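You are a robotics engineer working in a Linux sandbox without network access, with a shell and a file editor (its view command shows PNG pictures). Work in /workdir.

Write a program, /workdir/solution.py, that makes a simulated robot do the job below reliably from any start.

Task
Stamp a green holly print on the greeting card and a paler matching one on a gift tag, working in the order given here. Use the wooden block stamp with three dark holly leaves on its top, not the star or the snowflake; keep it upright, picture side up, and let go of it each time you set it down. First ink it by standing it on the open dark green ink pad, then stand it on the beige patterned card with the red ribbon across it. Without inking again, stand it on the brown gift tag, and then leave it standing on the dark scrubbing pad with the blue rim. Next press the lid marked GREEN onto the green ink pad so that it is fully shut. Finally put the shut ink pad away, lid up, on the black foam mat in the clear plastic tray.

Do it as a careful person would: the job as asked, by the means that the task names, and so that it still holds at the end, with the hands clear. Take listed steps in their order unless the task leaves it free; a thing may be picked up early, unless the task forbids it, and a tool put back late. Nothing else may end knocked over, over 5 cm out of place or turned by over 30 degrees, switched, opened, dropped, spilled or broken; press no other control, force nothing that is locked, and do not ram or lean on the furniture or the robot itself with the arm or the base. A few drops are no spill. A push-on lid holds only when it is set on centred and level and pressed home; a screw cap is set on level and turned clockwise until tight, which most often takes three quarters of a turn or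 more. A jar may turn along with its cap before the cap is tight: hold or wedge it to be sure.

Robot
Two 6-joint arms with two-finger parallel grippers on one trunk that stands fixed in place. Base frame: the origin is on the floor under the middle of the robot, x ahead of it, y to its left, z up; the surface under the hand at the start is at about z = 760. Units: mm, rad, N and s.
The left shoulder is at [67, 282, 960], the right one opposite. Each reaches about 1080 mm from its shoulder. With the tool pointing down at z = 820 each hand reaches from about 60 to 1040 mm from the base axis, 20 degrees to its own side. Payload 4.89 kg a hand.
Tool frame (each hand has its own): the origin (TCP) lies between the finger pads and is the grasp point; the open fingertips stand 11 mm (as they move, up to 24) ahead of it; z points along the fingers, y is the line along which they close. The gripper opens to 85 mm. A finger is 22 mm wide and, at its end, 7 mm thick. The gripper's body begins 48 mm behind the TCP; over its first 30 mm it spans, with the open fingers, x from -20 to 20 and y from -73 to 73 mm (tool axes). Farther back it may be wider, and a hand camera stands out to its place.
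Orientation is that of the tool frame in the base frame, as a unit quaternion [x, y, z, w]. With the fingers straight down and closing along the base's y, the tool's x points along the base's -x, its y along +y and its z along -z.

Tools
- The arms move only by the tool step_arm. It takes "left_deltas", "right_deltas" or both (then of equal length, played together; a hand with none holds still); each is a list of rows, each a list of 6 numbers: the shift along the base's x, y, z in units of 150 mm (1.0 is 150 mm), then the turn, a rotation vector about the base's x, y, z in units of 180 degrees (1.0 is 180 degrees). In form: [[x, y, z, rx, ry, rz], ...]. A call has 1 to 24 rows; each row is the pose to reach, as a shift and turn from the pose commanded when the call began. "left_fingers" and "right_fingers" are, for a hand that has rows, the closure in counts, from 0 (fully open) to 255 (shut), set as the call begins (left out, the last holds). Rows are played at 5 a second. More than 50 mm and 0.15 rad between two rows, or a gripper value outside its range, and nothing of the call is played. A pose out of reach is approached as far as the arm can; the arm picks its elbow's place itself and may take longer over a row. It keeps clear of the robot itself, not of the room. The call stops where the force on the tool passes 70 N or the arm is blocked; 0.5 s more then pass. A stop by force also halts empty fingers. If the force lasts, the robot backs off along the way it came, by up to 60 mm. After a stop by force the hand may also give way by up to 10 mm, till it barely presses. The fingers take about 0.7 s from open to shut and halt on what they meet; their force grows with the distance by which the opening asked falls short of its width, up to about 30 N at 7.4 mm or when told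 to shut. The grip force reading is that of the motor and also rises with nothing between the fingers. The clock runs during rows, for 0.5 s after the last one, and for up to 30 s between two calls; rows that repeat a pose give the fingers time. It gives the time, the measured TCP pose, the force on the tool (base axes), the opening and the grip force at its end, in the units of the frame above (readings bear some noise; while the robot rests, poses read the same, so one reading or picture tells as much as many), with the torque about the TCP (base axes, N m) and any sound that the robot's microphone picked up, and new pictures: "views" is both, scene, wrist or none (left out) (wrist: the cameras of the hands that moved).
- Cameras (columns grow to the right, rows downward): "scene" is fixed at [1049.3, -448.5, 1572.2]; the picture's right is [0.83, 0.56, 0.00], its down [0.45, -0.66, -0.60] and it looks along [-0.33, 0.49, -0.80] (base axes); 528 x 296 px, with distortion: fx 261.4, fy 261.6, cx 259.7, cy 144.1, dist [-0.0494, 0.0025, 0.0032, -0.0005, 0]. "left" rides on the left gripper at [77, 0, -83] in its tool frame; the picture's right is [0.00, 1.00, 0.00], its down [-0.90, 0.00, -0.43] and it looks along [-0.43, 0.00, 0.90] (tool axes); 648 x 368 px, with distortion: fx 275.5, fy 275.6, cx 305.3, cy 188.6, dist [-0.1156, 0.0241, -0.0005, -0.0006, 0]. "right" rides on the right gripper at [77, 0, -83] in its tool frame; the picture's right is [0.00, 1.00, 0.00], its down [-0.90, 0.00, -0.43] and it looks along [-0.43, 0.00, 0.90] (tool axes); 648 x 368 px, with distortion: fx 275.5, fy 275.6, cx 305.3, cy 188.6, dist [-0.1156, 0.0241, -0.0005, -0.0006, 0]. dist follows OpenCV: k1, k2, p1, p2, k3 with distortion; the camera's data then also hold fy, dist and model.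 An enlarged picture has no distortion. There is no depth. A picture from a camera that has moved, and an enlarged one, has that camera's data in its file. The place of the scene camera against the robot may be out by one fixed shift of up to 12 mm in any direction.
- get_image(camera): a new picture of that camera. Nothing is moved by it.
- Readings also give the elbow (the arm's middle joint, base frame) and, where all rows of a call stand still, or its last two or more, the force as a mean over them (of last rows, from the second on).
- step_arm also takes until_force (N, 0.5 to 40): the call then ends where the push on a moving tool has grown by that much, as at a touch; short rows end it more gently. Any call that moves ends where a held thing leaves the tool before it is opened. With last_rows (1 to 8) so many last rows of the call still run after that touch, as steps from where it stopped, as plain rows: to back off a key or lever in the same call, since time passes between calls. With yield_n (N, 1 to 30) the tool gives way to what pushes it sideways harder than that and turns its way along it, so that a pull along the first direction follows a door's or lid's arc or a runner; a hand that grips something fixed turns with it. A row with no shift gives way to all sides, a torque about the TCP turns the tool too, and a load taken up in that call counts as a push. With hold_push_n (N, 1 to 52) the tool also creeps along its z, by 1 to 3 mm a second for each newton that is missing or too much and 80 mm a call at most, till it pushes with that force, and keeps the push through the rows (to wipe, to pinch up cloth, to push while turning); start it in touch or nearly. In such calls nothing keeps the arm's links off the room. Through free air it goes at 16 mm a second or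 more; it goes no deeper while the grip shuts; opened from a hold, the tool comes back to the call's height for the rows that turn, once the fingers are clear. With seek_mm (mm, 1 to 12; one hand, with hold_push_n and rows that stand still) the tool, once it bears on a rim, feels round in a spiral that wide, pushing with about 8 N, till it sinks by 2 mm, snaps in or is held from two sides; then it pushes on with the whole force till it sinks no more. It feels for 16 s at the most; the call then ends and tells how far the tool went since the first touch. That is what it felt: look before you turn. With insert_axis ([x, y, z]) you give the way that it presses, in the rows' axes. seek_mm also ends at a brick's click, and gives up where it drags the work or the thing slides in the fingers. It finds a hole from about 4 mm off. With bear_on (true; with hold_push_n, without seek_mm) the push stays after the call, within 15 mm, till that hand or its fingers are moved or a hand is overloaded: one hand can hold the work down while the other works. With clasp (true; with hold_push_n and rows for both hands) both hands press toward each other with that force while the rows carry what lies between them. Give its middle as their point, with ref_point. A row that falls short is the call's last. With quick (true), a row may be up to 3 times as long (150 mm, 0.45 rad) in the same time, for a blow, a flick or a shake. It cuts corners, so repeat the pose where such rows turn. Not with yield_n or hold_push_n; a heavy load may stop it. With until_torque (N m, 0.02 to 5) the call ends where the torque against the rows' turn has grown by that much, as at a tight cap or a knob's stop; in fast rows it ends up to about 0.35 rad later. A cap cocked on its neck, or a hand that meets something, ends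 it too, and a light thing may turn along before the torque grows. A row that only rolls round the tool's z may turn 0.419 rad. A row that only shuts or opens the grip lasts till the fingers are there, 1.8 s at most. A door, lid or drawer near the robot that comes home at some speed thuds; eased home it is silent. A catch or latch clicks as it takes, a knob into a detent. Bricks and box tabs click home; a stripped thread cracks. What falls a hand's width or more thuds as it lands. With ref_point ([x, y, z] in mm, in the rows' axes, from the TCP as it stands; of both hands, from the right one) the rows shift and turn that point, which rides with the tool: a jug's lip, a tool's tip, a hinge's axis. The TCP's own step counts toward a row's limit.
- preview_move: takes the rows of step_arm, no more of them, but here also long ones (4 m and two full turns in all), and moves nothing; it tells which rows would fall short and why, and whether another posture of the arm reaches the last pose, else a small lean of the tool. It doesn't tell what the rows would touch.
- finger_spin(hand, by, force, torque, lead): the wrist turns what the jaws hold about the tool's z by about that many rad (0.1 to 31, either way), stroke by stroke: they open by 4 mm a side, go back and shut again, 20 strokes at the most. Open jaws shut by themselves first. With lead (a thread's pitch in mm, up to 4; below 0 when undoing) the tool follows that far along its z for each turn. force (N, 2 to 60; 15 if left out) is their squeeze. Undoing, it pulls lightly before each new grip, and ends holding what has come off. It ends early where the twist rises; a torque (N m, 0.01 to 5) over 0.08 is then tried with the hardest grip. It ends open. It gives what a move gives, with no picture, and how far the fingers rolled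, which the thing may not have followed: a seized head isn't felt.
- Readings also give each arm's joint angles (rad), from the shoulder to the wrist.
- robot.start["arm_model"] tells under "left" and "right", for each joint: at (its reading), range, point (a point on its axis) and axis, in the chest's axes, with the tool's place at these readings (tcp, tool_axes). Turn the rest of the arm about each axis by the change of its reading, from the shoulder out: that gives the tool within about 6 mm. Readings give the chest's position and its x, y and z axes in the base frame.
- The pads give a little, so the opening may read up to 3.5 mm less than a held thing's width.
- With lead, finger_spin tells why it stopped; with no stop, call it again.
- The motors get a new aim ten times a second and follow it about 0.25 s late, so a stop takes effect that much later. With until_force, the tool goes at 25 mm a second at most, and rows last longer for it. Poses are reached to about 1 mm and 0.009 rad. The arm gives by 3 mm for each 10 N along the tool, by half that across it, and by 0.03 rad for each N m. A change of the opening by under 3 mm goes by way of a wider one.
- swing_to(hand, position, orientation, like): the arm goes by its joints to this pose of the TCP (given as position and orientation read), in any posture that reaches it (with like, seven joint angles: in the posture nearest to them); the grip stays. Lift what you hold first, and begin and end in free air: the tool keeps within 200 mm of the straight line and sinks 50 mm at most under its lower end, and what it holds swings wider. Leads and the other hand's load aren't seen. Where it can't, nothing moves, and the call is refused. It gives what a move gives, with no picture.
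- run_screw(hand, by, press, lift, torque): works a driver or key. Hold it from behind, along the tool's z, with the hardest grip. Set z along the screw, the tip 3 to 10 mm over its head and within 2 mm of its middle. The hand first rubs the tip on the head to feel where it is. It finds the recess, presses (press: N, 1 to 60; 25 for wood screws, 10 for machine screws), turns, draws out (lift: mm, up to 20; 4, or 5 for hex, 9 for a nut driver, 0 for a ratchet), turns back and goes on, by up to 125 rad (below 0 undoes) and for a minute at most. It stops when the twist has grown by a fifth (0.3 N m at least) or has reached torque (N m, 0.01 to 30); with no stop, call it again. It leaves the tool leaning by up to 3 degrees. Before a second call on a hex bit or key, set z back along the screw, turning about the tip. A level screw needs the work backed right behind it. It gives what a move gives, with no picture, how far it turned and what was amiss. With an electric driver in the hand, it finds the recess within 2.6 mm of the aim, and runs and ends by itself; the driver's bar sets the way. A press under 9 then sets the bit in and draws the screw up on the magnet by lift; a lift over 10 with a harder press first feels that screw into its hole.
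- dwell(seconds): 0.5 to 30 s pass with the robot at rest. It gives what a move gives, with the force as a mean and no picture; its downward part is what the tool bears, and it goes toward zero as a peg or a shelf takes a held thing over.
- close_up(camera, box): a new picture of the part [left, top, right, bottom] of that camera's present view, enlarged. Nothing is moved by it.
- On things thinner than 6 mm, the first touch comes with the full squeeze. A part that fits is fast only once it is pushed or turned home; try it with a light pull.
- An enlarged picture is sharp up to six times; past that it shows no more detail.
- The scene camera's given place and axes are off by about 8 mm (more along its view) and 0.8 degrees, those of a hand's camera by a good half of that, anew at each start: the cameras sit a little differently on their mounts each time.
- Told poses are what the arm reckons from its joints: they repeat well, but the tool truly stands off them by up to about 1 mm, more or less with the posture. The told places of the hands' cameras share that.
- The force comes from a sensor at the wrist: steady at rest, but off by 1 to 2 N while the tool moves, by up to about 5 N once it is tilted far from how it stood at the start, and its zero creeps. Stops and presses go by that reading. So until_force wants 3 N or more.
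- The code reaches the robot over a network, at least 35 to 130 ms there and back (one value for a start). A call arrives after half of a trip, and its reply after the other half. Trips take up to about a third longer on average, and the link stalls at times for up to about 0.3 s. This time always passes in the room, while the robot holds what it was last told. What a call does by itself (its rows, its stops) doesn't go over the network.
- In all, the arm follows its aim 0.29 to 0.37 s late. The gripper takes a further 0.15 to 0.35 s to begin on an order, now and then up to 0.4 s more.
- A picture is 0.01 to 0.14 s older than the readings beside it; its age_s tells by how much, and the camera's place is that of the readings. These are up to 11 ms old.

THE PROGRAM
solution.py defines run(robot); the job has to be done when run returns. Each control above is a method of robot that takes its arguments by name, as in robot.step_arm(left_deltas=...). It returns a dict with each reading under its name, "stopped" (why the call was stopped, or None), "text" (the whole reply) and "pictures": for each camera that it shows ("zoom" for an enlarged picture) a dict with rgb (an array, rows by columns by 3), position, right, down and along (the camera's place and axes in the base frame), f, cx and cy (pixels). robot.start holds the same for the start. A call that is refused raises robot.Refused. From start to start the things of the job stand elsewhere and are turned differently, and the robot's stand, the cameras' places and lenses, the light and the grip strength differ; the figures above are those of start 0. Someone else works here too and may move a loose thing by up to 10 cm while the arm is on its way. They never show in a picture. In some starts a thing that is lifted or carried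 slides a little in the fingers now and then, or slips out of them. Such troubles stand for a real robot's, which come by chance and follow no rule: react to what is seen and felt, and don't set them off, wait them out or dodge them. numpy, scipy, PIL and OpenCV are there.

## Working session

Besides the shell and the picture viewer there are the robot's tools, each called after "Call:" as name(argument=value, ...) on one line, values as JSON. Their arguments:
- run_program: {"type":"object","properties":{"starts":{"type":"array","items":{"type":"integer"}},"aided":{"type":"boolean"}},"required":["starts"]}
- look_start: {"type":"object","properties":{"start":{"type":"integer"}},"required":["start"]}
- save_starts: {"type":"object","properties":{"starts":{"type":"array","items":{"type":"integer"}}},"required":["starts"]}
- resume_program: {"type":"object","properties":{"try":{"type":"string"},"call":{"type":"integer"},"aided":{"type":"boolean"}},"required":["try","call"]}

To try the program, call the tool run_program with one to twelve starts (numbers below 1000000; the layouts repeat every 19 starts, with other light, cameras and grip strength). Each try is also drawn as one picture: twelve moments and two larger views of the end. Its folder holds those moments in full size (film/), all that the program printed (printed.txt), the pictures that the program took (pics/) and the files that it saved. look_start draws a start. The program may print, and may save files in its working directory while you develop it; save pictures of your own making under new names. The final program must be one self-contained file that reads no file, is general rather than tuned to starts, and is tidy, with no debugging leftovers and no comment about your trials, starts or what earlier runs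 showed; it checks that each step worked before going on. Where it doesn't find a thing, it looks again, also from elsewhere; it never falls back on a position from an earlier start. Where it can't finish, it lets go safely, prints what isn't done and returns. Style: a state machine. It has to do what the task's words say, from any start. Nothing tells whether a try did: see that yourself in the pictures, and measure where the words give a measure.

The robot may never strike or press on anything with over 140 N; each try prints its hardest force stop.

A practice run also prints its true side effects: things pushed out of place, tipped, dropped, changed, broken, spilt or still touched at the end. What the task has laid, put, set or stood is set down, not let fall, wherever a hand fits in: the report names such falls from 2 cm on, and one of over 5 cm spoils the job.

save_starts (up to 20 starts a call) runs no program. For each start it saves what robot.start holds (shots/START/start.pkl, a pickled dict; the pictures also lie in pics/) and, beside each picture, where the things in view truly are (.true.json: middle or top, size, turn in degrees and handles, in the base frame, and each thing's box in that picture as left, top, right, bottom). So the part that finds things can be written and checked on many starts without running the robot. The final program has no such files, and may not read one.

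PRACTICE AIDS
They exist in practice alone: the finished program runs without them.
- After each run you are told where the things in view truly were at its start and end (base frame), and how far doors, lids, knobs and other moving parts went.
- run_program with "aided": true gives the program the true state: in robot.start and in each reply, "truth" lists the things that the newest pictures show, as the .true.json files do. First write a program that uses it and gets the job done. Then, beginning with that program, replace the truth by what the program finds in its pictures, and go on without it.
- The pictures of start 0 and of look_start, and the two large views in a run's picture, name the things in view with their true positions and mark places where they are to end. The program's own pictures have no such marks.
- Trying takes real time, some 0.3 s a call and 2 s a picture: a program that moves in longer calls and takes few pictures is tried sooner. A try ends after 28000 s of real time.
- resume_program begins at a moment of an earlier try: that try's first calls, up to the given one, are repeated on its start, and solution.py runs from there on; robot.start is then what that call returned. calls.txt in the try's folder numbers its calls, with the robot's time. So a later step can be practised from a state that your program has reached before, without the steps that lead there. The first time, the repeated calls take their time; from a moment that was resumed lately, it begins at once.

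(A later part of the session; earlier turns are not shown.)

```bash
cd /workdir; sed -n 860,1300p dev/main.py
```

```text
                if self.spot(model):
                    return self.look_closer(model) if aside else None
        for x, y, z, yaw, lean in LOOKOUTS[self.hand.side]:
            self.hand.travel(tool_pose(x, y, z, yaw, tilt_of(self.hand.aim) if self.hand.load else lean))
            if self.spot(model, everywhere=True):
                return self.look_closer(model)
        raise Setback(f"the {model.name} is not to be seen")

    def look_closer(self, model):
        self.overlook(self.known[model.name], TRAVEL_Z + 10)
        self.spot(model)

    def near_sightings(self, model):
        """Close-ups of a thing from three sides."""
        sightings, pose = [], self.known[model.name]
        for height, turn in ((TRAVEL_Z, -50), (TRAVEL_Z + 30, 0), (TRAVEL_Z, 50)):
            self.overlook(pose, height, turn)
            wide = self.hand.look()
            if seen := wide.detect(model, pose[:3, 3], 110):
                sightings.append(self.hand.look((wide, solid(model, seen.pose, 8))).fit(model, seen.pose))
        return [seen for seen in sightings if seen.quality > 0.52]

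    def clutter(self, view, points, free):
        """How much stands in the way at each point; flat things that are known don't count."""
        clutter = view.clutter(points, free)
        for name in (CARD.name, TAG.name):
            if name in self.known:
                clutter[within(self.known[name], np.add(self.models[name].half, 3), points)] = 0
        return clutter

    def stances(self, view, model, pose, square, shifts=(0,)):
        """The turns and shifts at which the hand can hold a thing there, the one with the most room first."""
        bearing = self.hand.bearing(pose)
        turns = [bearing] if square is None else yaw_of(pose) + np.arange(0, 360, square)

        def cost(stance):
            yaw, shift = stance
            crowding = 0
            if pose[2, 3] - model.height < TABLE + 10:
                points = grid(22, 80, 2)
                across = abs(points[..., 1]) - model.half[1]
                weights = np.where(across < 24, abs(points[..., 0]) < 14, 0.25) * (across > 2)
                floor = apply(level(*pose[:2, 3], TABLE + 8, yaw), points + (shift, 0, 0))
                crowding = (self.clutter(view, floor, (TABLETOP, WHITE)) * weights).sum() / weights.sum()
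            bumps = sum(np.linalg.norm(spot - bump) < 16
                        for spot in finger_spots(model, pose, yaw, shift) for bump in self.bumps)
            DBG('  azimuth', wrap(yaw), shift, crowding, bumps, lvl=3)
            return crowding + abs(wrap(yaw - bearing)) / 1500 + 1.2 * bool(shift) + 2.4 * bumps

        return sorted(((yaw, shift) for yaw in turns for shift in shifts if abs(wrap(yaw - bearing)) < 112), key=cost)

    def free_place(self, model):
        """A bare piece of table near a thing that both hands reach, with room for the thing and the fingers."""
        hand = self.hand
        points = apply(SHARED, grid(*SHARED_HALF, 3))
        maps = []
        for lookout in LOOKOUTS[hand.side][1::-1]:
            hand.travel(tool_pose(*lookout))
            self.views[None] = hand.look()
            maps.append(self.views[None].clutter(points))
        bare = (np.min(maps, axis=0) == 0) & (np.max(maps, axis=0) < 1)
        for other, pose in self.others(model):
            bare &= ~within(pose, other.half, points)
        bare = cv2.morphologyEx(bare.astype(np.uint8), cv2.MORPH_CLOSE, np.ones((2, 2), np.uint8))
        room = 3 * cv2.distanceTransform(np.pad(bare, 1), cv2.DIST_L2, 5)[1:-1, 1:-1]
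        score = np.minimum(room, 80) - 0.03 * np.linalg.norm(points - self.known[model.name][:3, 3], axis=2)
        best = np.unravel_index(score.argmax(), score.shape)
        DBG('  free', points[best], room[best])
        if room[best] < 62:
            raise Setback(f"there is no room on the table for the {model.name}")
        return level(*points[best], 0)

    def destination(self):
        """Where the thing is to stand, by the last sighting of its target."""
        target = self.known[self.chore.target.name] if self.chore.target else self.place
        if self.chore is SHUT:
            offset = (*LID_OFFSETS[self.rim_touches % len(LID_OFFSETS)], SHUT_PAD.height - PAD.height)
            return level(*apply(level(0, 0, 0, self.place_yaw), offset), 0) @ target
        return target @ level(*self.chore.spot, self.chore.thing.height, 0)

    def arrived(self, pose):
        """Whether a thing at this pose stands on the target of the present chore."""
        target = self.known[self.chore.target.name] if self.chore.target else self.place
        height = pose[2, 3] - self.destination()[2, 3]
        return within(target, self.chore.leeway, pose[:3, 3]) and abs(height) < 5 and tilt_of(pose) < 4

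    def on_table(self, model):
        pose = self.known[model.name]
        return tilt_of(pose) < 1 and pose[2, 3] - model.height < TABLE + 3

    def in_haste(self):
        """Ink dries, so the stamp goes from the card to the tag without a new look round."""
        return self.chore is PRINT_TAG and not self.setbacks[PRINT_TAG.text]

    # ------------------------------------------------------------ states

    def begin(self):
        """Starts the next chore, with the other hand out of the way."""
        if not self.chores:
            return self.finish
        if self.in_haste():
            return self.pick
        if self.chore is PUT_AWAY:
            self.hand = self.hands["right"]
        if self.hand.side in self.surveyed:
            return self.prepare
        for side, hand in self.hands.items():
            if hand is not self.hand:
                hand.travel(tool_pose(*PARKED[side]))
        return self.survey

    def survey(self):
        """Looks over the table, and learns from that how the camera sits on the hand."""
        hand = self.hand
        wanted = [LID, SCRUBBER, PAD, CARD, STAMP, TAG] if hand.side == "left" else [SHUT_PAD, MAT, CARD, TAG]
        hand.mount, hand.table_colour = np.zeros(6), np.zeros(3)
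        hand.grip(85)
        views = []
        for lookout in LOOKOUTS[hand.side]:
            hand.travel(tool_pose(*lookout))
            views.append(hand.look())
        samples = [view.sample(grid(250, 300, 8) + (620, 0, TABLE)) for view in views]
        hand.table_colour = np.median(np.vstack([colours[seen] for colours, seen in samples]), axis=0)
        sightings = {model.name: [] for model in wanted}
        for view in views:
            view.colours -= hand.table_colour
            middle = view.camera[:2, 3] + 300 * view.camera[:2, 2]
            for model in wanted:
                seen = view.detect(model, np.r_[middle, TABLE + model.height], 330, shown=0.85)
                sightings[model.name] += [seen] if seen else []
        for model in wanted:
            if best := best_of(sightings[model.name]):
                self.remember(model, best.view.at_height(best.pose, TABLE + model.height))
            if model.name in self.known:
                near = self.near_sightings(model)
                sightings[model.name] += near
                if len(near) > 1:
                    break
        groups = [(model, sightings[model.name]) for model in wanted if sightings[model.name]]
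        if sum(len(found) for _, found in groups) < 5:
            raise Setback("too little of the job is to be seen")
        hand.mount, poses = calibrate(groups)
        for (model, found), pose in zip(groups, poses):
            self.remember(model, pose)
        DBG('mount', hand.mount, [(m.name[:5], len(f), round(float(best_of(f).quality), 2), TRUTH(m.name, p)) for (m, f), p in zip(groups, poses)])
        self.surveyed.add(hand.side)
        return self.prepare

    def prepare(self):
        """Looks from above at the place and the thing of the chore."""
        chore = self.chore
        self.hand.grip(85)
        if chore is PRINT_CARD:
            self.find(TAG)
        if chore.target and chore.thing.name not in self.dropped:
            self.find(chore.target)
        self.find(chore.thing)
        pose = self.known[chore.thing.name]
        self.views[chore.thing.name].hide([solid(chore.thing, pose, 1)])
        if chore is HAND_OVER and self.on_table(SHUT_PAD) and within(SHARED, SHARED_HALF, pose[:3, 3]):
            return self.tick_off
        if not chore.target:
            self.place = self.free_place(chore.thing)
        elif chore.force == TOUCH and self.arrived(pose):
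            return self.check
        return self.pick

    def pick(self):
        """Chooses a grip that reaches both the thing and its place, and takes the thing."""
        chore, hand = self.chore, self.hand
        model, pose = chore.thing, self.known[chore.thing.name]
        stay = model is STAMP and self.arrived(pose)
        lean, yaw, shift, self.place_yaw = self.choose_grip(pose, pose if stay else self.destination())
        DBG(chore.text, 'lean', lean, 'yaws', wrap(yaw), wrap(self.place_yaw), 'shift', shift)
        if chore is SHUT and (shift or not self.on_table(LID)):
            raise Setback("the lid cannot be gripped squarely where it lies", first=[LAY_LID])
        plan = GRIPS[model.name]
        lowest = plan.height if self.on_table(model) else max(plan.height, 0.5)
        over, grip, highest = (level(0, 0, 0, yaw - yaw_of(pose)) @ grip_pose(model, lean, shift, height)
                               for height in (model.height + 12, lowest, plan.highest))
        if not self.in_haste():
            hand.grip(plan.opening)
            hand.travel(pose @ over)
            if not self.still_there(model):
                raise Setback(f"the {model.name} is no longer where it was")
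            pose = self.known[model.name]
        try:
            hand.straddle(model, pose @ over, pose @ grip)
            DBG('  straddle', (inverse(pose) @ hand.pose)[2, 3] - grip[2, 3] + lowest)
            if (inverse(pose) @ hand.pose)[2, 3] > highest[2, 3]:
                raise Setback(f"a finger met something on the way to the {model.name}")
            hand.take_hold(model, pose)
        except Setback:
            self.bumps.extend(finger_spots(model, pose, yaw, shift))
            raise
        self.unsure = tilt_of(pose) > 1
        return self.press if stay else self.carry

    def choose_grip(self, pose, goal):
        """The least lean, and the best stances, with which the arm reaches both ends of a carry."""
        chore, hand, model = self.chore, self.hand, self.chore.thing
        places = self.stances(self.views[chore.target and chore.target.name], model, goal, chore.square)
        if self.in_haste():
            picks = [(yaw_of(hand.aim) + wrap(yaw_of(pose) - yaw_of(hand.aim), 90), 0)]
        else:
            square = 90 if model is STAMP else 180
            picks = self.stances(self.views[model.name], model, pose, square, GRIPS[model.name].shifts)
        leans = range(0, 37 if model is STAMP else 25, 6)
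        for margin, (yaw, shift), (place_yaw, _), lean in itertools.product((12, 2), picks, places, leans):
            ends = [(goal, place_yaw, shift), (pose, yaw, shift)] + [(goal, place_yaw, PAST_LID)] * (chore is SHUT)
            if all(hand.reaches(level(*end[:2, 3], max(end[2, 3] + 22, CARRY_FOOT + model.height), turn)
                                @ grip_pose(model, lean, along, 6), margin) for end, turn, along in ends):
                return lean, yaw, shift, place_yaw
        raise Setback(f"the {model.name} or its place is out of reach", first=[FETCH_PAD] * (chore is SHUT))

    def carry(self):
        """Lifts the thing and takes it, low and level, to just over its place."""
        chore, hand = self.chore, self.hand
        self.listen()
        start = hand.aim
        lift = max(CARRY_FOOT - solid(chore.thing, start @ hand.hold)[:, 2].min(), 0)
        past_print = max(25 - 1.2 * tilt_of(start), 0) if self.unchecked else 0
        hand.move(raised(start, lift), raised(hand.ahead(past_print), lift), step=15, rest=1)
        hand.follow_slide()
        if self.unchecked:
            self.check_print(start)
        for _ in range(3):
            self.goal = self.placed(self.destination())
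            end = self.tool_for(raised(self.goal, CARRY_FOOT + chore.thing.height - self.goal[2, 3]))
            way = [end] if chore.thing is STAMP else detour(hand.aim, end, self.known[STAMP.name][:2, 3], 100)
            hand.go(*way, step=35, rest=2)
            hand.follow_slide()
            if not chore.target:
                return self.set_down
            self.see_target()
            if np.linalg.norm(self.destination()[:2, 3] - self.goal[:2, 3]) < 8:
                self.goal = self.placed(self.destination())
                return self.set_down
        raise Setback(f"the {chore.target.name} does not stay in its place")

    def see_target(self):
        """Sees the target past the held thing, from a little farther on if that hides too much of it."""
        hand, target = self.hand, self.chore.target
        if self.chore is SHUT:
            hand.go(hand.drawn_in(hand.ahead(PAST_LID)), step=15, rest=2)
        if not self.still_there(target):
            self.find(target)

    def placed(self, pose):
        """A destination turned so that the hand comes to it at about the planned turn."""
        hand, square = self.hand, self.chore.square
        yaw = self.place_yaw + (wrap(yaw_of(pose) - self.place_yaw, square) if square else 0)
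        in_hand = round((yaw_of(hand.pose @ hand.hold) - yaw_of(hand.pose)) / 90) * 90
        return level(*pose[:3, 3], yaw + in_hand)

    def tool_for(self, pose):
        """The tool's pose that puts the held thing at a pose, as nearly level as the arm and the table allow."""
        hand = self.hand
        tool = pose @ inverse(hand.hold)
        for _ in range(12):
            if hand.reaches(tool, 1):
                break
            pose = pose @ twist(np.r_[0, 0, 0, -3 * hand.hold[1, :3]])
            tool = pose @ inverse(hand.hold)
        return tool

    def check_print(self, back):
        """Looks at the print from which the stamp has just been lifted; for a blank, it goes back and starts over."""
        chore, self.unchecked = self.unchecked, None
        hand, pose = self.hand, raised(self.known[STAMP.name], -STAMP.height)
        strength = hand.look((hand.look(), apply(pose, block(26, 26)))).print_strength(pose)
        DBG('  print', chore.text, 100 * strength)
        if strength < FAINTEST_PRINT and self.setbacks[chore.text] > 1:
            self.faults.append(f"{chore.text}: no print shows")
        elif strength < FAINTEST_PRINT:
            hand.go(back, step=15)
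            self.put_down()
            self.chores.insert(0, chore)
            raise Setback(f"no print shows on the {chore.target.name}", first=[INK] if chore is PRINT_CARD else [])

    def listen(self):
        if self.chore.thing is SHUT_PAD and "pop" in self.hand.heard:
            raise Setback("the lid has come off the ink pad")

    def set_down(self):
        """Brings the thing to just over its place, and makes up for any slide in the fingers."""
        chore, hand = self.chore, self.hand
        guard = {} if chore.thing is STAMP else {"until_force": 5}
        for _ in range(3):
            tool = self.tool_for(raised(self.goal, HOVER))
            dip = solid(chore.thing, tool @ hand.hold)[:, 2].min() - (self.goal[2, 3] - chore.thing.height + HOVER)
            tool = raised(tool, -dip)
            if hand.move(raised(tool, max(hand.aim[2, 3] - tool[2, 3], 0)), tool, step=20, rest=1, **guard)["stopped"]:
                raise Setback(f"the {chore.thing.name} met something over its place")
            if not hand.follow_slide():
                break
        return self.shut if chore is SHUT else self.press

    def press(self):
        """Presses the thing down as its chore asks, and lets go of it."""
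        chore, hand = self.chore, self.hand
        top = self.destination()[2, 3]
        if chore.force == TOUCH or self.unsure or tilt_of(hand.pose @ hand.hold) > 1.2:
            hand.press(TOUCH, (hand.pose @ hand.hold)[2, 3] - top)
            if chore.force > TOUCH:
                hand.regrip()
        for dab in range(DABS if chore is INK else int(chore.force > TOUCH)):
            if dab:
                hand.regrip()
            hand.bear(chore.force, (hand.pose @ hand.hold)[2, 3] - top)
        pose = hand.pose @ hand.hold
        DBG('  pressed', chore.text, 'early', pose[2, 3] - top, 'tilt', tilt_of(pose))
        if chore.thing is SHUT_PAD and pose[2, 3] < top - 4:
            hand.heard.add("pop")
        self.listen()
        if abs(pose[2, 3] - top) > 5:
            raise Setback(f"the {chore.thing.name} did not come down on its place")
        self.remember(chore.thing, level(*pose[:2, 3], top, yaw_of(pose)))
        self.let_go()
        return self.check

    def shut(self):
        """Feels the lid into its seat and presses it home, with the fingertips if the grip does not do it."""
        hand = self.hand
        hand.heard.clear()
        hand.trim(hand.aim)
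        hand.press(TOUCH, HOVER)
        pose = hand.pose @ hand.hold
        DBG('  touch early', pose[2, 3] - self.goal[2, 3], TRUTH(LID.name, pose))
        if pose[2, 3] > self.goal[2, 3] + 2.55:
            self.rim_touches += 1
            raise Setback("the lid came down on the rim of the ink pad")
        hand.press(SHUT.force)
        DBG('  snap', hand.heard, (hand.pose @ hand.hold)[2, 3] - self.goal[2, 3])
        pose = level(*pose[:2, 3], self.goal[2, 3], yaw_of(pose))
        self.remember(LID, pose)
        self.let_go()
        if hand.heard != {"snap"} and not self.press_from_above(pose):
            self.dropped.add(LID.name)
            raise Setback("the lid has not snapped on", first=[LAY_LID])
        self.remember(SHUT_PAD, pose)
        del self.known[LID.name], self.known[PAD.name]
        return self.check

    def press_from_above(self, pose):
        """Presses on the middle of the lid with the shut fingers; tells whether it went home."""
        hand = self.hand
        hand.heard.clear()
        hand.go(raised(hand.aim, 20))
        hand.grip(0)
        hand.go(tool_pose(*pose[:2, 3], pose[2, 3] + fingertip(0) + HOVER, yaw_of(hand.aim)), rest=1)
        hand.press(30, HOVER)
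        proud = hand.pose[2, 3] - fingertip(0) - pose[2, 3]
        DBG('  top press', hand.heard, proud)
        hand.go(raised(hand.aim, 20))
        hand.grip(GRIPS[LID.name].opening)
        return "snap" in hand.heard or proud < 0.6

    def let_go(self):
        hand = self.hand
        model, hand.load = hand.load, None
        hand.grip(GRIPS[model.name].opening)
        hand.go(raised(hand.aim, model.height + 8), step=20, rest=1)

    def put_down(self):
        """Lowers the held thing onto whatever is under it, and lets go."""
        hand = self.hand
        hand.press(TOUCH, solid(hand.load, hand.pose @ hand.hold)[:, 2].min() - TABLE + 8)
        self.remember(hand.load, hand.pose @ hand.hold)
        self.let_go()

    def check(self):
        """Looks whether the thing stands where it should."""
        chore = self.chore
        model = SHUT_PAD if chore is SHUT else STOWED_PAD if chore is PUT_AWAY else chore.thing
        if not self.still_there(model):
            self.dropped.add(model.name)
            self.find(model)
        if chore is not SHUT and not self.arrived(self.known[model.name]):
            raise Setback(f"the {model.name} does not stand on its place")
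        self.unchecked = chore if chore in (PRINT_CARD, PRINT_TAG) else None
        return self.tick_off

    def tick_off(self):
        self.dropped.discard(self.chores.pop(0).thing.name)
        return self.begin

    def recover(self):
        """Goes on with what is still held, or else backs off and starts the chore again."""
        chore, hand = self.chore, self.hand
        hand.settle()
        if hand.lost_at is not None:
            self.remember(chore.thing, level(*hand.lost_at[:2, 3], TABLE + chore.thing.height, 0))
            self.dropped.add(chore.thing.name)
            hand.lost_at = self.unchecked = None
        if chore.thing is SHUT_PAD and "pop" in hand.heard:
            return self.reopen
        if hand.load:
            return self.carry
        self.back_off()
        return self.begin

    def reopen(self):
        """Takes note that the ink pad is open again, so that its lid is laid aside and pressed on anew."""
        pad = self.known[SHUT_PAD.name]
        if self.hand.load:
            self.put_down()
        self.back_off()
        self.hand.heard.clear()
        self.remember(PAD, raised(pad, PAD.height - SHUT_PAD.height))
        self.remember(LID, self.known.pop(SHUT_PAD.name))
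        self.dropped.add(LID.name)
        self.chores[:0] = [LAY_LID, SHUT]
        return self.begin

    def back_off(self):
        hand = self.hand
        hand.grip(np.clip(hand.opening + 6, GRIPS[self.chore.thing.name].opening, 85))
        hand.move(raised(hand.aim, 25), step=10)

    def give_up(self):
        """Sets down what is held where it is."""
        if self.hand.load:
            self.put_down()
        self.back_off()
        return self.finish

    def finish(self):
        for hand in self.hands.values():
            if hand.aim[2, 3] < TRAVEL_Z + 60:
                hand.move(raised(hand.aim, 30), step=10)
                hand.move(hand.drawn_in(raised(hand.aim, TRAVEL_Z + 80 - hand.aim[2, 3])))
        return None


def run(robot):
    Job(robot).run()
```

```bash
cd /workdir; cat dev/dbg.py; cat dev/build.sh; cat dev/res.py; cat dev/sum.py; ls runs | tail -20
```

```text
# ---- development only
LEVEL = 1
_T = {}
_LOG = []
def _f(x):
    if isinstance(x, np.ndarray): return '[' + ' '.join('%.1f' % v if abs(v) > 20 else '%.2f' % v for v in x.ravel()) + ']'
    if isinstance(x, (float, np.floating)): return '%.2f' % x
    return str(x)
def DBG(*a, lvl=1):
    line = ' '.join(_f(x) for x in a)
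    open('log.txt', 'a').write('%d %s%s\n' % (_N[0], line, ' t=%.1f' % _N[1] if a[0] in ('  pressed', 'carry') else ''))
    if lvl <= LEVEL - 1: print(line)
_NAMES = {'green lid': 'green ink pad lid', 'shut ink pad': 'green ink pad', 'ink pad': 'green ink pad', 'card': 'acetate card front', 'gift tag': 'kraft gift tag', 'scrubbing pad': 'stamp scrubbing pad', 'foam mat': 'black foam stamping mat'}
def TRUTH(name, pose, full=False):
    t = _T.get(_NAMES.get(name, name))
    if t and full: return 'err ' + _f(pose[:3, 3] - t['centre']) + ' tilt %.1f true %s' % (tilt_of(pose), t.get('tilt'))
    return 'err ' + _f(pose[:2, 3] - t['centre'][:2]) + ' %.1f' % wrap(yaw_of(pose) - t['yaw'], 90) if t else ''
def DBG_LOOK(hand, picture):
    import pickle
    meta = dict(call=_N[0], picture={k: v for k, v in picture.items() if k != 'rgb'}, side=hand.side, mount=hand.mount, table_colour=hand.table_colour, pose=hand.pose, opening=hand.opening, load=hand.load and hand.load.name, hold=hand.hold, truth=dict(_T))
    with open('looks.pkl', 'ab') as f: pickle.dump(meta, f)
_N = [0, 0]
class _Spy:
    def __init__(s, r):
        s._r = r; s.start = r.start; s.Refused = r.Refused
    def __getattr__(s, n):
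        def f(**k):
            _N[0] += 1
            r = getattr(s._r, n)(**k)
            _N[1] = r.get('time', _N[1])
            for t in r.get('truth') or []: _T[t['name']] = t
            if n == 'step_arm':
                sd = 'left' if 'left_deltas' in k else 'right'
                extra = [l for l in r['text'].split('\n') if 'heard' in l or 'reach' in l]
                DBG('    .', sd[0], len(k[sd + '_deltas']), np.array(r[sd + '_position']), np.array(r[sd + '_wrist_force']), r[sd + '_width'], str(r['stopped'] or '')[:90], *extra, lvl=4)
            return r
        return f
def run(robot):
    import builtins
    global print
    def print(*a): builtins.print(*a); open('log.txt', 'a').write('%d !! %s\n' % (_N[0], ' '.join(map(str, a))))
    Job(_Spy(robot)).run()
def misplace(job, model, goal, gap):
    job.find(model); p=job.known[model.name]; h=job.hand; G=GRIPS[model.name]
    yaw=job.stances(job.views[model.name],model,p,180)[0][0]
    t=p@level(0,0,0,yaw-yaw_of(p)); over=t@grip_pose(model,0,0,model.height+12)
    h.grip(G.opening); h.travel(over); h.straddle(model,over,t@grip_pose(model,0,0,G.height)); h.take_hold(model,p)
    goal=level(*goal[:2],TABLE+model.height,yaw_of(p)+wrap(goal[2]-yaw_of(p),180))
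    h.go(raised(h.aim,32)); h.go(raised(goal,38)@inverse(h.hold),step=30); h.go(raised(goal,gap)@inverse(h.hold),rest=2)
    h.load=None; h.grip(G.opening); h.go(raised(h.aim,40)); job.remember(model,goal); job.dropped.add(model.name)
#!/bin/sh
cd /workdir; cat dev/main.py dev/dbg.py > solution.py; python3 -m py_compile solution.py && echo built
"""usage: res.py RUN CALL 'CHORES' 'dropped names' ['extra code'] -> writes solution.py for resume_program"""
import sys; sys.path.insert(0,'/workdir/dev')
from diag import *
run,call,chores,dropped=sys.argv[1],int(sys.argv[2]),sys.argv[3],sys.argv[4]
L=[m for m in looks(run)]; cal={m['side']:(m['mount'].tolist(),m['table_colour'].tolist()) for m in L if m['call']<=call and abs(m['mount']).max()>0}
T=[m for m in L if m['call']>call][0]['truth']
known={}
for n,model in MODELS.items():
    t=T.get(TN[n])
    if t and n!='foam mat' and (n=='shut ink pad')==(not any(c in chores for c in('SHUT,','INK','PRINT'))) or n in('holly stamp','card','gift tag','scrubbing pad'):
        known[n]=(*t['centre'][:2],float(t['foot_top_z'][1]) if n=='holly stamp' else TABLE+model.height,t['yaw'])
code='''
def run(robot):
    import builtins
    global print
    def print(*a): builtins.print(*a); open('log.txt', 'a').write('%%d !! %%s\\n' %% (_N[0], ' '.join(map(str, a))))
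    spy=_Spy(robot); spy.start={**robot.start,**robot.dwell(seconds=0.5)}
    job=Job(spy); M={m.name:m for m in (STAMP,LID,SHUT_PAD,PAD,CARD,TAG,SCRUBBER,MAT)}
    for side,(m,c) in %r.items():
        job.hands[side].mount,job.hands[side].table_colour=np.array(m),np.array(c); job.surveyed.add(side)
    for n,p in %r.items(): job.remember(M[n],level(*p))
    job.chores=[%s]; job.dropped=set(%r)
    %s
    job.run()
'''%(cal,known,chores,[d for d in dropped.split(',') if d],sys.argv[5] if len(sys.argv)>5 else '')
open('/workdir/solution.py','w').write(open('/workdir/dev/main.py').read()+open('/workdir/dev/dbg.py').read()+code)
print(known.keys())
import sys,re,glob,os
for d in sorted(sum([glob.glob('/workdir/runs/%s*'%a) for a in sys.argv[1:]],[]),key=lambda d:(d.split('/')[-1][:3],int(d.split('start')[-1]))):
    t=open(d+'/log.txt').read()
    F=lambda p:re.findall(p,t)
    print(os.path.basename(d),'bear',' '.join('%.0f'%float(x) for x in F(r'bear (\S+)')),'| print',[round(float(x)) if x!='inf' else x for x in F(r'print stamp.*? (\S+)\n')],
      '| touch',F(r'touch early (\S+ err .*?\])'),'snap',F(r"snap (\S+ \S+)"),F(r'top press (.*)'),'| lean',''.join('%s,'%x for x in F(r'lean (\d+) yaws')), 'room',F(r'free .*\] (\d+)'),'tips',' '.join('%.1f'%float(x) for x in F(r'straddle (\S+)')[4:]))
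    low=[(c,k,n.strip()[:9],q) for c,k,n,q in F(r'(\d+)   (still|spot|hold) ([a-z ]+).*?q (\S+)') if float(q)<{'still':0.5,'spot':0.65,'hold':0.55}[k]]
    if low: print('    low',' '.join('%s:%s %s %s;'%x for x in low))
    big=[(c,k,n.strip()[:9],x,y,a) for c,k,n,x,y,a in F(r'(\d+)   (still|spot|hold) ([a-z ]+).*?err \[(\S+) (\S+)\] (\S+)') if max(abs(float(x)),abs(float(y)))>2.2 or abs(float(a))>2.5]
    if big: print('    err',' '.join('%s:%s %s %s %s %s;'%x for x in big))
    sl=[(c,v,l) for c,v,l in F(r'(\d+)   slide \[(.*?)\] like (\S+)') if float(l)<0.6 or max(abs(float(x)) for x in v.split())>1]
    if sl: print('    slides',sl)
    for x in F(r'(\d+ !! .*|\d+   not seen.*)'): print('   ',x)
031_start13
031_start14
031_start15
032_start16
032_start18
032_start36
032_start44
032_start57
032_start58
032_start60
032_start61
033_start36
034_start11
034_start36
034_start57
034_start61
035_start36
036_start61
037_start36
038_start61
```

```bash
cd /workdir; python3 dev/res.py 034_start57 25 'SHUT,HAND_OVER,PUT_AWAY' '' 'job.find(PAD); misplace(job,LID,(740+66.5*0.9877,215-66.5*0.1564,-99),15)'; grep -n "" runs/034_start57/calls.txt | sed -n 20,30p | cut -c1-200
```

```text
dict_keys(['holly stamp', 'green lid', 'ink pad', 'card', 'gift tag', 'scrubbing pad'])
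20:20 46.4 s preview_move
21:21 48.9 s step_arm
22:22 49.0 s get_image
23:23 49.4 s close_up
24:24 49.8 s preview_move
25:25 49.9 s preview_move
26:26 50.0 s preview_move
27:27 52.9 s step_arm
28:28 53.0 s get_image
29:29 53.3 s close_up
30:30 56.9 s step_arm
```

Call:
resume_program(try="034_start57", call=25, aided=true)

```text
start 57: the program crashed; ended at 79 s after 29 calls; force stops 0; side effects: none; picture: runs/039_start57/film.png
truly, at the start (base frame, mm): holly stamp middle [638.0, 332.0, 772.0], turned -83.0 degrees; green ink pad middle [955.0, 214.0, 768.0], turned -90.0 degrees; acetate card front middle [945.0, -32.0, 761.0], turned -137.0 degrees; kraft gift tag middle [755.0, 89.0, 760.0], turned -88.0 degrees; stamp scrubbing pad middle [651.0, 35.0, 767.0], turned 100.0 degrees; black foam stamping mat middle [905.0, -235.0, 770.0], turned -103.0 degrees; felt ink blender middle [632.0, 400.0, 793.0], turned -90.0 degrees; square stamp block middle [740.0, 215.0, 766.0], turned -99.0 degrees; scalloped stamp block middle [480.0, -100.0, 772.0], turned -90.0 degrees; star stamp middle [500.0, 300.0, 772.0], turned -90.0 degrees; cream gift tag middle [635.0, -90.0, 760.0], turned 7.0 degrees; stamping platform lid middle [780.0, 440.0, 780.0], turned to -0.2 degrees (shut 0.0, open 115.0); greeting cling stamp middle [775.0, 440.0, 775.0], turned -90.0 degrees; snowflake stamp middle [500.0, 400.0, 772.0], turned -90.0 degrees; stamping platform middle [780.0, 440.0, 772.0], turned -90.0 degrees; eraser middle [630.0, 490.0, 766.0], turned -70.0 degrees
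truly, at the end (base frame, mm): holly stamp middle [638.0, 332.0, 772.0], turned -83.0 degrees; green ink pad middle [955.0, 214.0, 768.0], turned -90.0 degrees; acetate card front middle [945.0, -32.0, 761.0], turned -137.0 degrees; kraft gift tag middle [755.0, 89.0, 760.0], turned -88.0 degrees; stamp scrubbing pad middle [651.0, 35.0, 767.0], turned 100.0 degrees; black foam stamping mat middle [905.0, -235.0, 770.0], turned -103.0 degrees; square stamp block middle [740.0, 215.0, 766.0], turned -99.0 degrees; green ink pad lid middle [850.0, 210.0, 766.0], turned -90.0 degrees; felt ink blender middle [632.0, 400.0, 793.0], turned -90.0 degrees; stamping platform lid middle [780.0, 440.0, 780.0], turned to -0.2 degrees (shut 0.0, open 115.0); white foam tape roll middle [450.0, -500.0, 766.0], turned -90.0 degrees; greeting cling stamp middle [775.0, 440.0, 775.0], turned -90.0 degrees; stamping platform middle [780.0, 440.0, 772.0], turned -90.0 degrees; gold border sticker middle [803.0, -34.0, 761.0], turned -72.0 degrees; gem sticker sheet middle [785.0, -38.0, 760.0], turned -72.0 degrees; star stamp middle [500.0, 300.0, 772.0], turned -90.0 degrees
truly, parts that move: stamping platform lid turns from 0 (shut) to 115 (open) degrees: -0.2 at the start, -0.2 to -0.2 on the way, -0.2 at the end; heat tool switch slides from 0 (shut) to 8 (open) mm: 0 at the start, 0 to 0 on the way, 0 at the end; stamp cleaner pump slides from 0 (shut) to 6 (open) mm: -0 at the start, -0 to -0 on the way, -0 at the end
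Traceback (most recent call last):
  File "solution.py", line 1360, in run
    job.find(PAD); misplace(job,LID,(740+66.5*0.9877,215-66.5*0.1564,-99),15)
    ~~~~~~~~^^^^^
  File "solution.py", line 866, in find
    raise Setback(f"the {model.name} is not to be seen")
<run_path>.Setback: the ink pad is not to be seen
```

```bash
cd /workdir; grep -n "mount" runs/034_start57/log.txt | cut -c1-120; tail -12 solution.py | cut -c1-200
```

```text
12:23 mount [-3.37 -0.11 17.08 -0.17 0.09 -0.03] [('green', 8, 0.96, 'err [-0.37 -0.19] -0.0'), ('scrub', 2, 0.93, 'err 
295:325 mount [-0.43 -2.64 -7.84 -0.02 0.17 -0.32] [('shut ', 2, 0.83, 'err [0.10 -0.07] -0.5'), ('foam ', 1, 0.58, 'err
def run(robot):
    import builtins
    global print
    def print(*a): builtins.print(*a); open('log.txt', 'a').write('%d !! %s\n' % (_N[0], ' '.join(map(str, a))))
    spy=_Spy(robot); spy.start={**robot.start,**robot.dwell(seconds=0.5)}
    job=Job(spy); M={m.name:m for m in (STAMP,LID,SHUT_PAD,PAD,CARD,TAG,SCRUBBER,MAT)}
    for side,(m,c) in {}.items():
        job.hands[side].mount,job.hands[side].table_colour=np.array(m),np.array(c); job.surveyed.add(side)
    for n,p in {'holly stamp': (638.0, 332.0, 784.0, -83.0), 'green lid': (850.0, 210.0, 772.0, -90.0), 'ink pad': (955.0, 214.0, 775.5, -90.0), 'card': (945.0, -32.0, 761.0, -137.0), 'gift tag': (755
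    job.chores=[SHUT,HAND_OVER,PUT_AWAY]; job.dropped=set([])
    job.find(PAD); misplace(job,LID,(740+66.5*0.9877,215-66.5*0.1564,-99),15)
    job.run()
```

```bash
cd /workdir; python3 dev/res.py 034_start57 29 'SHUT,HAND_OVER,PUT_AWAY' '' 'job.find(PAD); misplace(job,LID,(740+66.5*0.9877,215-66.5*0.1564,-99),15)'; tail -7 solution.py | cut -c1-150 | head -2
```

```text
dict_keys(['holly stamp', 'green lid', 'ink pad', 'card', 'gift tag', 'scrubbing pad'])
    job=Job(spy); M={m.name:m for m in (STAMP,LID,SHUT_PAD,PAD,CARD,TAG,SCRUBBER,MAT)}
    for side,(m,c) in {'left': ([-3.371392427670965, -0.10855980989297823, 17.075930716106356, -0.17312518677106017, 0.08758612534590399, -0.031378104
```

Call:
resume_program(try="034_start57", call=29, aided=true)

```text
start 57: the program ran to its end; ended at 296 s after 233 calls; force stops 0; side effects: none; picture: runs/040_start57/film.png
truly, at the start (base frame, mm): holly stamp middle [638.0, 332.0, 772.0], turned -83.0 degrees; green ink pad middle [955.0, 214.0, 768.0], turned -90.0 degrees; acetate card front middle [945.0, -32.0, 761.0], turned -137.0 degrees; kraft gift tag middle [755.0, 89.0, 760.0], turned -88.0 degrees; stamp scrubbing pad middle [651.0, 35.0, 767.0], turned 100.0 degrees; black foam stamping mat middle [905.0, -235.0, 770.0], turned -103.0 degrees; felt ink blender middle [632.0, 400.0, 793.0], turned -90.0 degrees; square stamp block middle [740.0, 215.0, 766.0], turned -99.0 degrees; scalloped stamp block middle [480.0, -100.0, 772.0], turned -90.0 degrees; star stamp middle [500.0, 300.0, 772.0], turned -90.0 degrees; cream gift tag middle [635.0, -90.0, 760.0], turned 7.0 degrees; stamping platform lid middle [780.0, 440.0, 780.0], turned to -0.2 degrees (shut 0.0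, open 115.0); greeting cling stamp middle [775.0, 440.0, 775.0], turned -90.0 degrees; snowflake stamp middle [500.0, 400.0, 772.0], turned -90.0 degrees; stamping platform middle [780.0, 440.0, 772.0], turned -90.0 degrees; eraser middle [630.0, 490.0, 766.0], turned -70.0 degrees
truly, at the end (base frame, mm): holly stamp middle [638.0, 332.0, 772.0], turned -83.0 degrees; green ink pad middle [955.0, 214.0, 768.0], turned -90.0 degrees; acetate card front middle [945.0, -32.0, 761.0], turned -137.0 degrees; kraft gift tag middle [755.0, 89.0, 760.0], turned -88.0 degrees; stamp scrubbing pad middle [651.0, 35.0, 767.0], turned 100.0 degrees; black foam stamping mat middle [905.0, -235.0, 770.0], turned -103.0 degrees; green ink pad lid middle [806.0, 205.0, 766.0], turned -98.0 degrees; square stamp block middle [740.0, 215.0, 766.0], turned -99.0 degrees; gold border sticker middle [803.0, -34.0, 761.0], turned -72.0 degrees; gem sticker sheet middle [785.0, -38.0, 760.0], turned -72.0 degrees; scrap card sheet middle [946.0, 4.0, 760.0], turned -92.0 degrees; white foam tape roll middle [450.0, -500.0, 766.0], turned -90.0 degrees; stamping platform lid middle [780.0, 440.0, 780.0], turned to -0.2 degrees (shut 0.0, open 115.0); greeting cling stamp middle [775.0, 440.0, 775.0], turned -90.0 degrees; stamping platform middle [780.0, 440.0, 772.0], turned -90.0 degrees; felt ink blender middle [632.0, 400.0, 793.0], turned -90.0 degrees
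truly, parts that move: stamping platform lid turns from 0 (shut) to 115 (open) degrees: -0.2 at the start, -0.2 to -0.2 on the way, -0.2 at the end; heat tool switch slides from 0 (shut) to 8 (open) mm: 0 at the start, 0 to 0 on the way, 0 at the end; stamp cleaner pump slides from 0 (shut) to 6 (open) mm: -0 at the start, -0 to -0 on the way, -0 at the end
Setback: a finger met something on the way to the green lid
Setback: the lid cannot be gripped squarely where it lies
Setback: a finger met something on the way to the green lid
Setback: a finger met something on the way to the green lid
Setback: a finger met something on the way to the green lid
Setback: a finger met something on the way to the green lid
Setback: a finger met something on the way to the green lid
Setback: a finger met something on the way to the green lid
Setback: a finger met something on the way to the green lid
Setback: a finger met something on the way to the green lid
Not done: lay the lid on a free piece of table
Not done: press the lid onto the ink pad
Not done: bring the shut ink pad within reach of both hands
Not done: put the ink pad on the foam mat
```

```bash
cd /workdir; grep -v "^[0-9]*     \. \|azimuth" runs/040_start57/log.txt | cut -c1-150 | head -70
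```

```text
6   spot ink pad [954.6 214.1 775.5] 90.41 q 0.84 shown 1.00 dz -0.31 tilt 0.00 err [-0.36 0.15] 0.4
10   spot green lid [849.9 209.9 772.0] -90.12 q 0.92 shown 1.00 dz -0.16 tilt 0.00 err [-0.15 -0.10] -0.1
17   hold green lid q 0.88 vs centred [-0.10 0.14 0.19] err [-0.07 -0.20] -0.3
24 begin press the lid onto the ink pad
24 prepare press the lid onto the ink pad
28    lean? green lid 0.75 0.75 1.04
29    lean? green lid 0.81 0.80 0.55
29   spot green lid [806.1 204.7 772.0] -98.12 q 0.81 shown 1.00 dz -0.00 tilt 0.00 err [0.11 -0.32] -0.1
29 pick press the lid onto the ink pad
37 press the lid onto the ink pad lean 18 yaws -98.12 -89.59 shift 0
41   still green lid [-0.30 0.09 0.05] q 0.96 shown 1.00 tilt 0.00 err [-0.20 -0.23] -0.1
43   straddle 12.60
43 !! Setback: a finger met something on the way to the green lid
43 recover press the lid onto the ink pad
46 begin press the lid onto the ink pad
46 prepare press the lid onto the ink pad
49    lean? green lid 0.75 0.75 0.92
50    lean? green lid 0.81 0.81 0.52
50   spot green lid [805.9 204.8 772.0] -98.13 q 0.81 shown 1.00 dz -0.33 tilt 0.00 err [-0.11 -0.17] -0.1
50 pick press the lid onto the ink pad
62 press the lid onto the ink pad lean 18 yaws -98.13 -89.59 shift -38
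62 !! Setback: the lid cannot be gripped squarely where it lies
62 recover lay the lid on a free piece of table
65 begin lay the lid on a free piece of table
65 prepare lay the lid on a free piece of table
68    lean? green lid 0.74 0.74 0.76
69    lean? green lid 0.82 0.82 0.50
69   spot green lid [806.1 204.6 772.0] -98.13 q 0.82 shown 1.00 dz -0.10 tilt 0.00 err [0.08 -0.42] -0.1
73   free [603.0 183.0 760.0] 80.32
73 pick lay the lid on a free piece of table
75 lay the lid on a free piece of table lean 0 yaws -98.13 -22.04 shift -38
80   still green lid [-0.19 -0.02 -0.03] q 0.95 shown 1.00 tilt 0.00 err [-0.11 -0.44] -0.2
82   straddle 12.68
82 !! Setback: a finger met something on the way to the green lid
82 recover lay the lid on a free piece of table
85 begin lay the lid on a free piece of table
85 prepare lay the lid on a free piece of table
89    lean? green lid 0.76 0.76 0.95
90    lean? green lid 0.81 0.80 0.54
90   spot green lid [806.1 204.9 772.0] -98.11 q 0.81 shown 1.00 dz -0.11 tilt 0.00 err [0.06 -0.13] -0.1
94   free [603.0 183.0 760.0] 80.36
94 pick lay the lid on a free piece of table
96 lay the lid on a free piece of table lean 0 yaws -98.11 -22.04 shift 38
101   still green lid [-0.07 0.13 0.03] q 0.91 shown 1.00 tilt 0.00 err [-0.02 -0.00] -0.1
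103   straddle 12.18
103 !! Setback: a finger met something on the way to the green lid
103 recover lay the lid on a free piece of table
106 begin lay the lid on a free piece of table
106 prepare lay the lid on a free piece of table
110    lean? green lid 0.76 0.76 1.05
111    lean? green lid 0.83 0.82 0.50
111   spot green lid [806.0 204.6 772.0] -98.14 q 0.83 shown 1.00 dz -0.06 tilt 0.00 err [0.03 -0.38] -0.1
115   free [603.0 183.0 760.0] 80.36
115 pick lay the lid on a free piece of table
117 lay the lid on a free piece of table lean 0 yaws -98.14 -22.04 shift 0
122   still green lid [-0.07 0.29 0.08] q 0.91 shown 1.00 tilt 0.00 err [-0.04 -0.08] -0.1
124   straddle 12.48
124 !! Setback: a finger met something on the way to the green lid
124 recover lay the lid on a free piece of table
127 begin lay the lid on a free piece of table
127 prepare lay the lid on a free piece of table
130    lean? green lid 0.75 0.75 0.93
131    lean? green lid 0.83 0.82 0.50
131   spot green lid [806.0 204.8 772.0] -98.11 q 0.83 shown 1.00 dz -0.33 tilt 0.00 err [-0.02 -0.20] -0.1
135   free [603.0 183.0 760.0] 80.32
135 pick lay the lid on a free piece of table
137 lay the lid on a free piece of table lean 0 yaws -98.11 -22.04 shift -38
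142   still green lid [-0.11 0.05 -0.08] q 0.95 shown 1.00 tilt 0.00 err [-0.13 -0.15] -0.2
144   straddle 12.38
144 !! Setback: a finger met something on the way to the green lid
```

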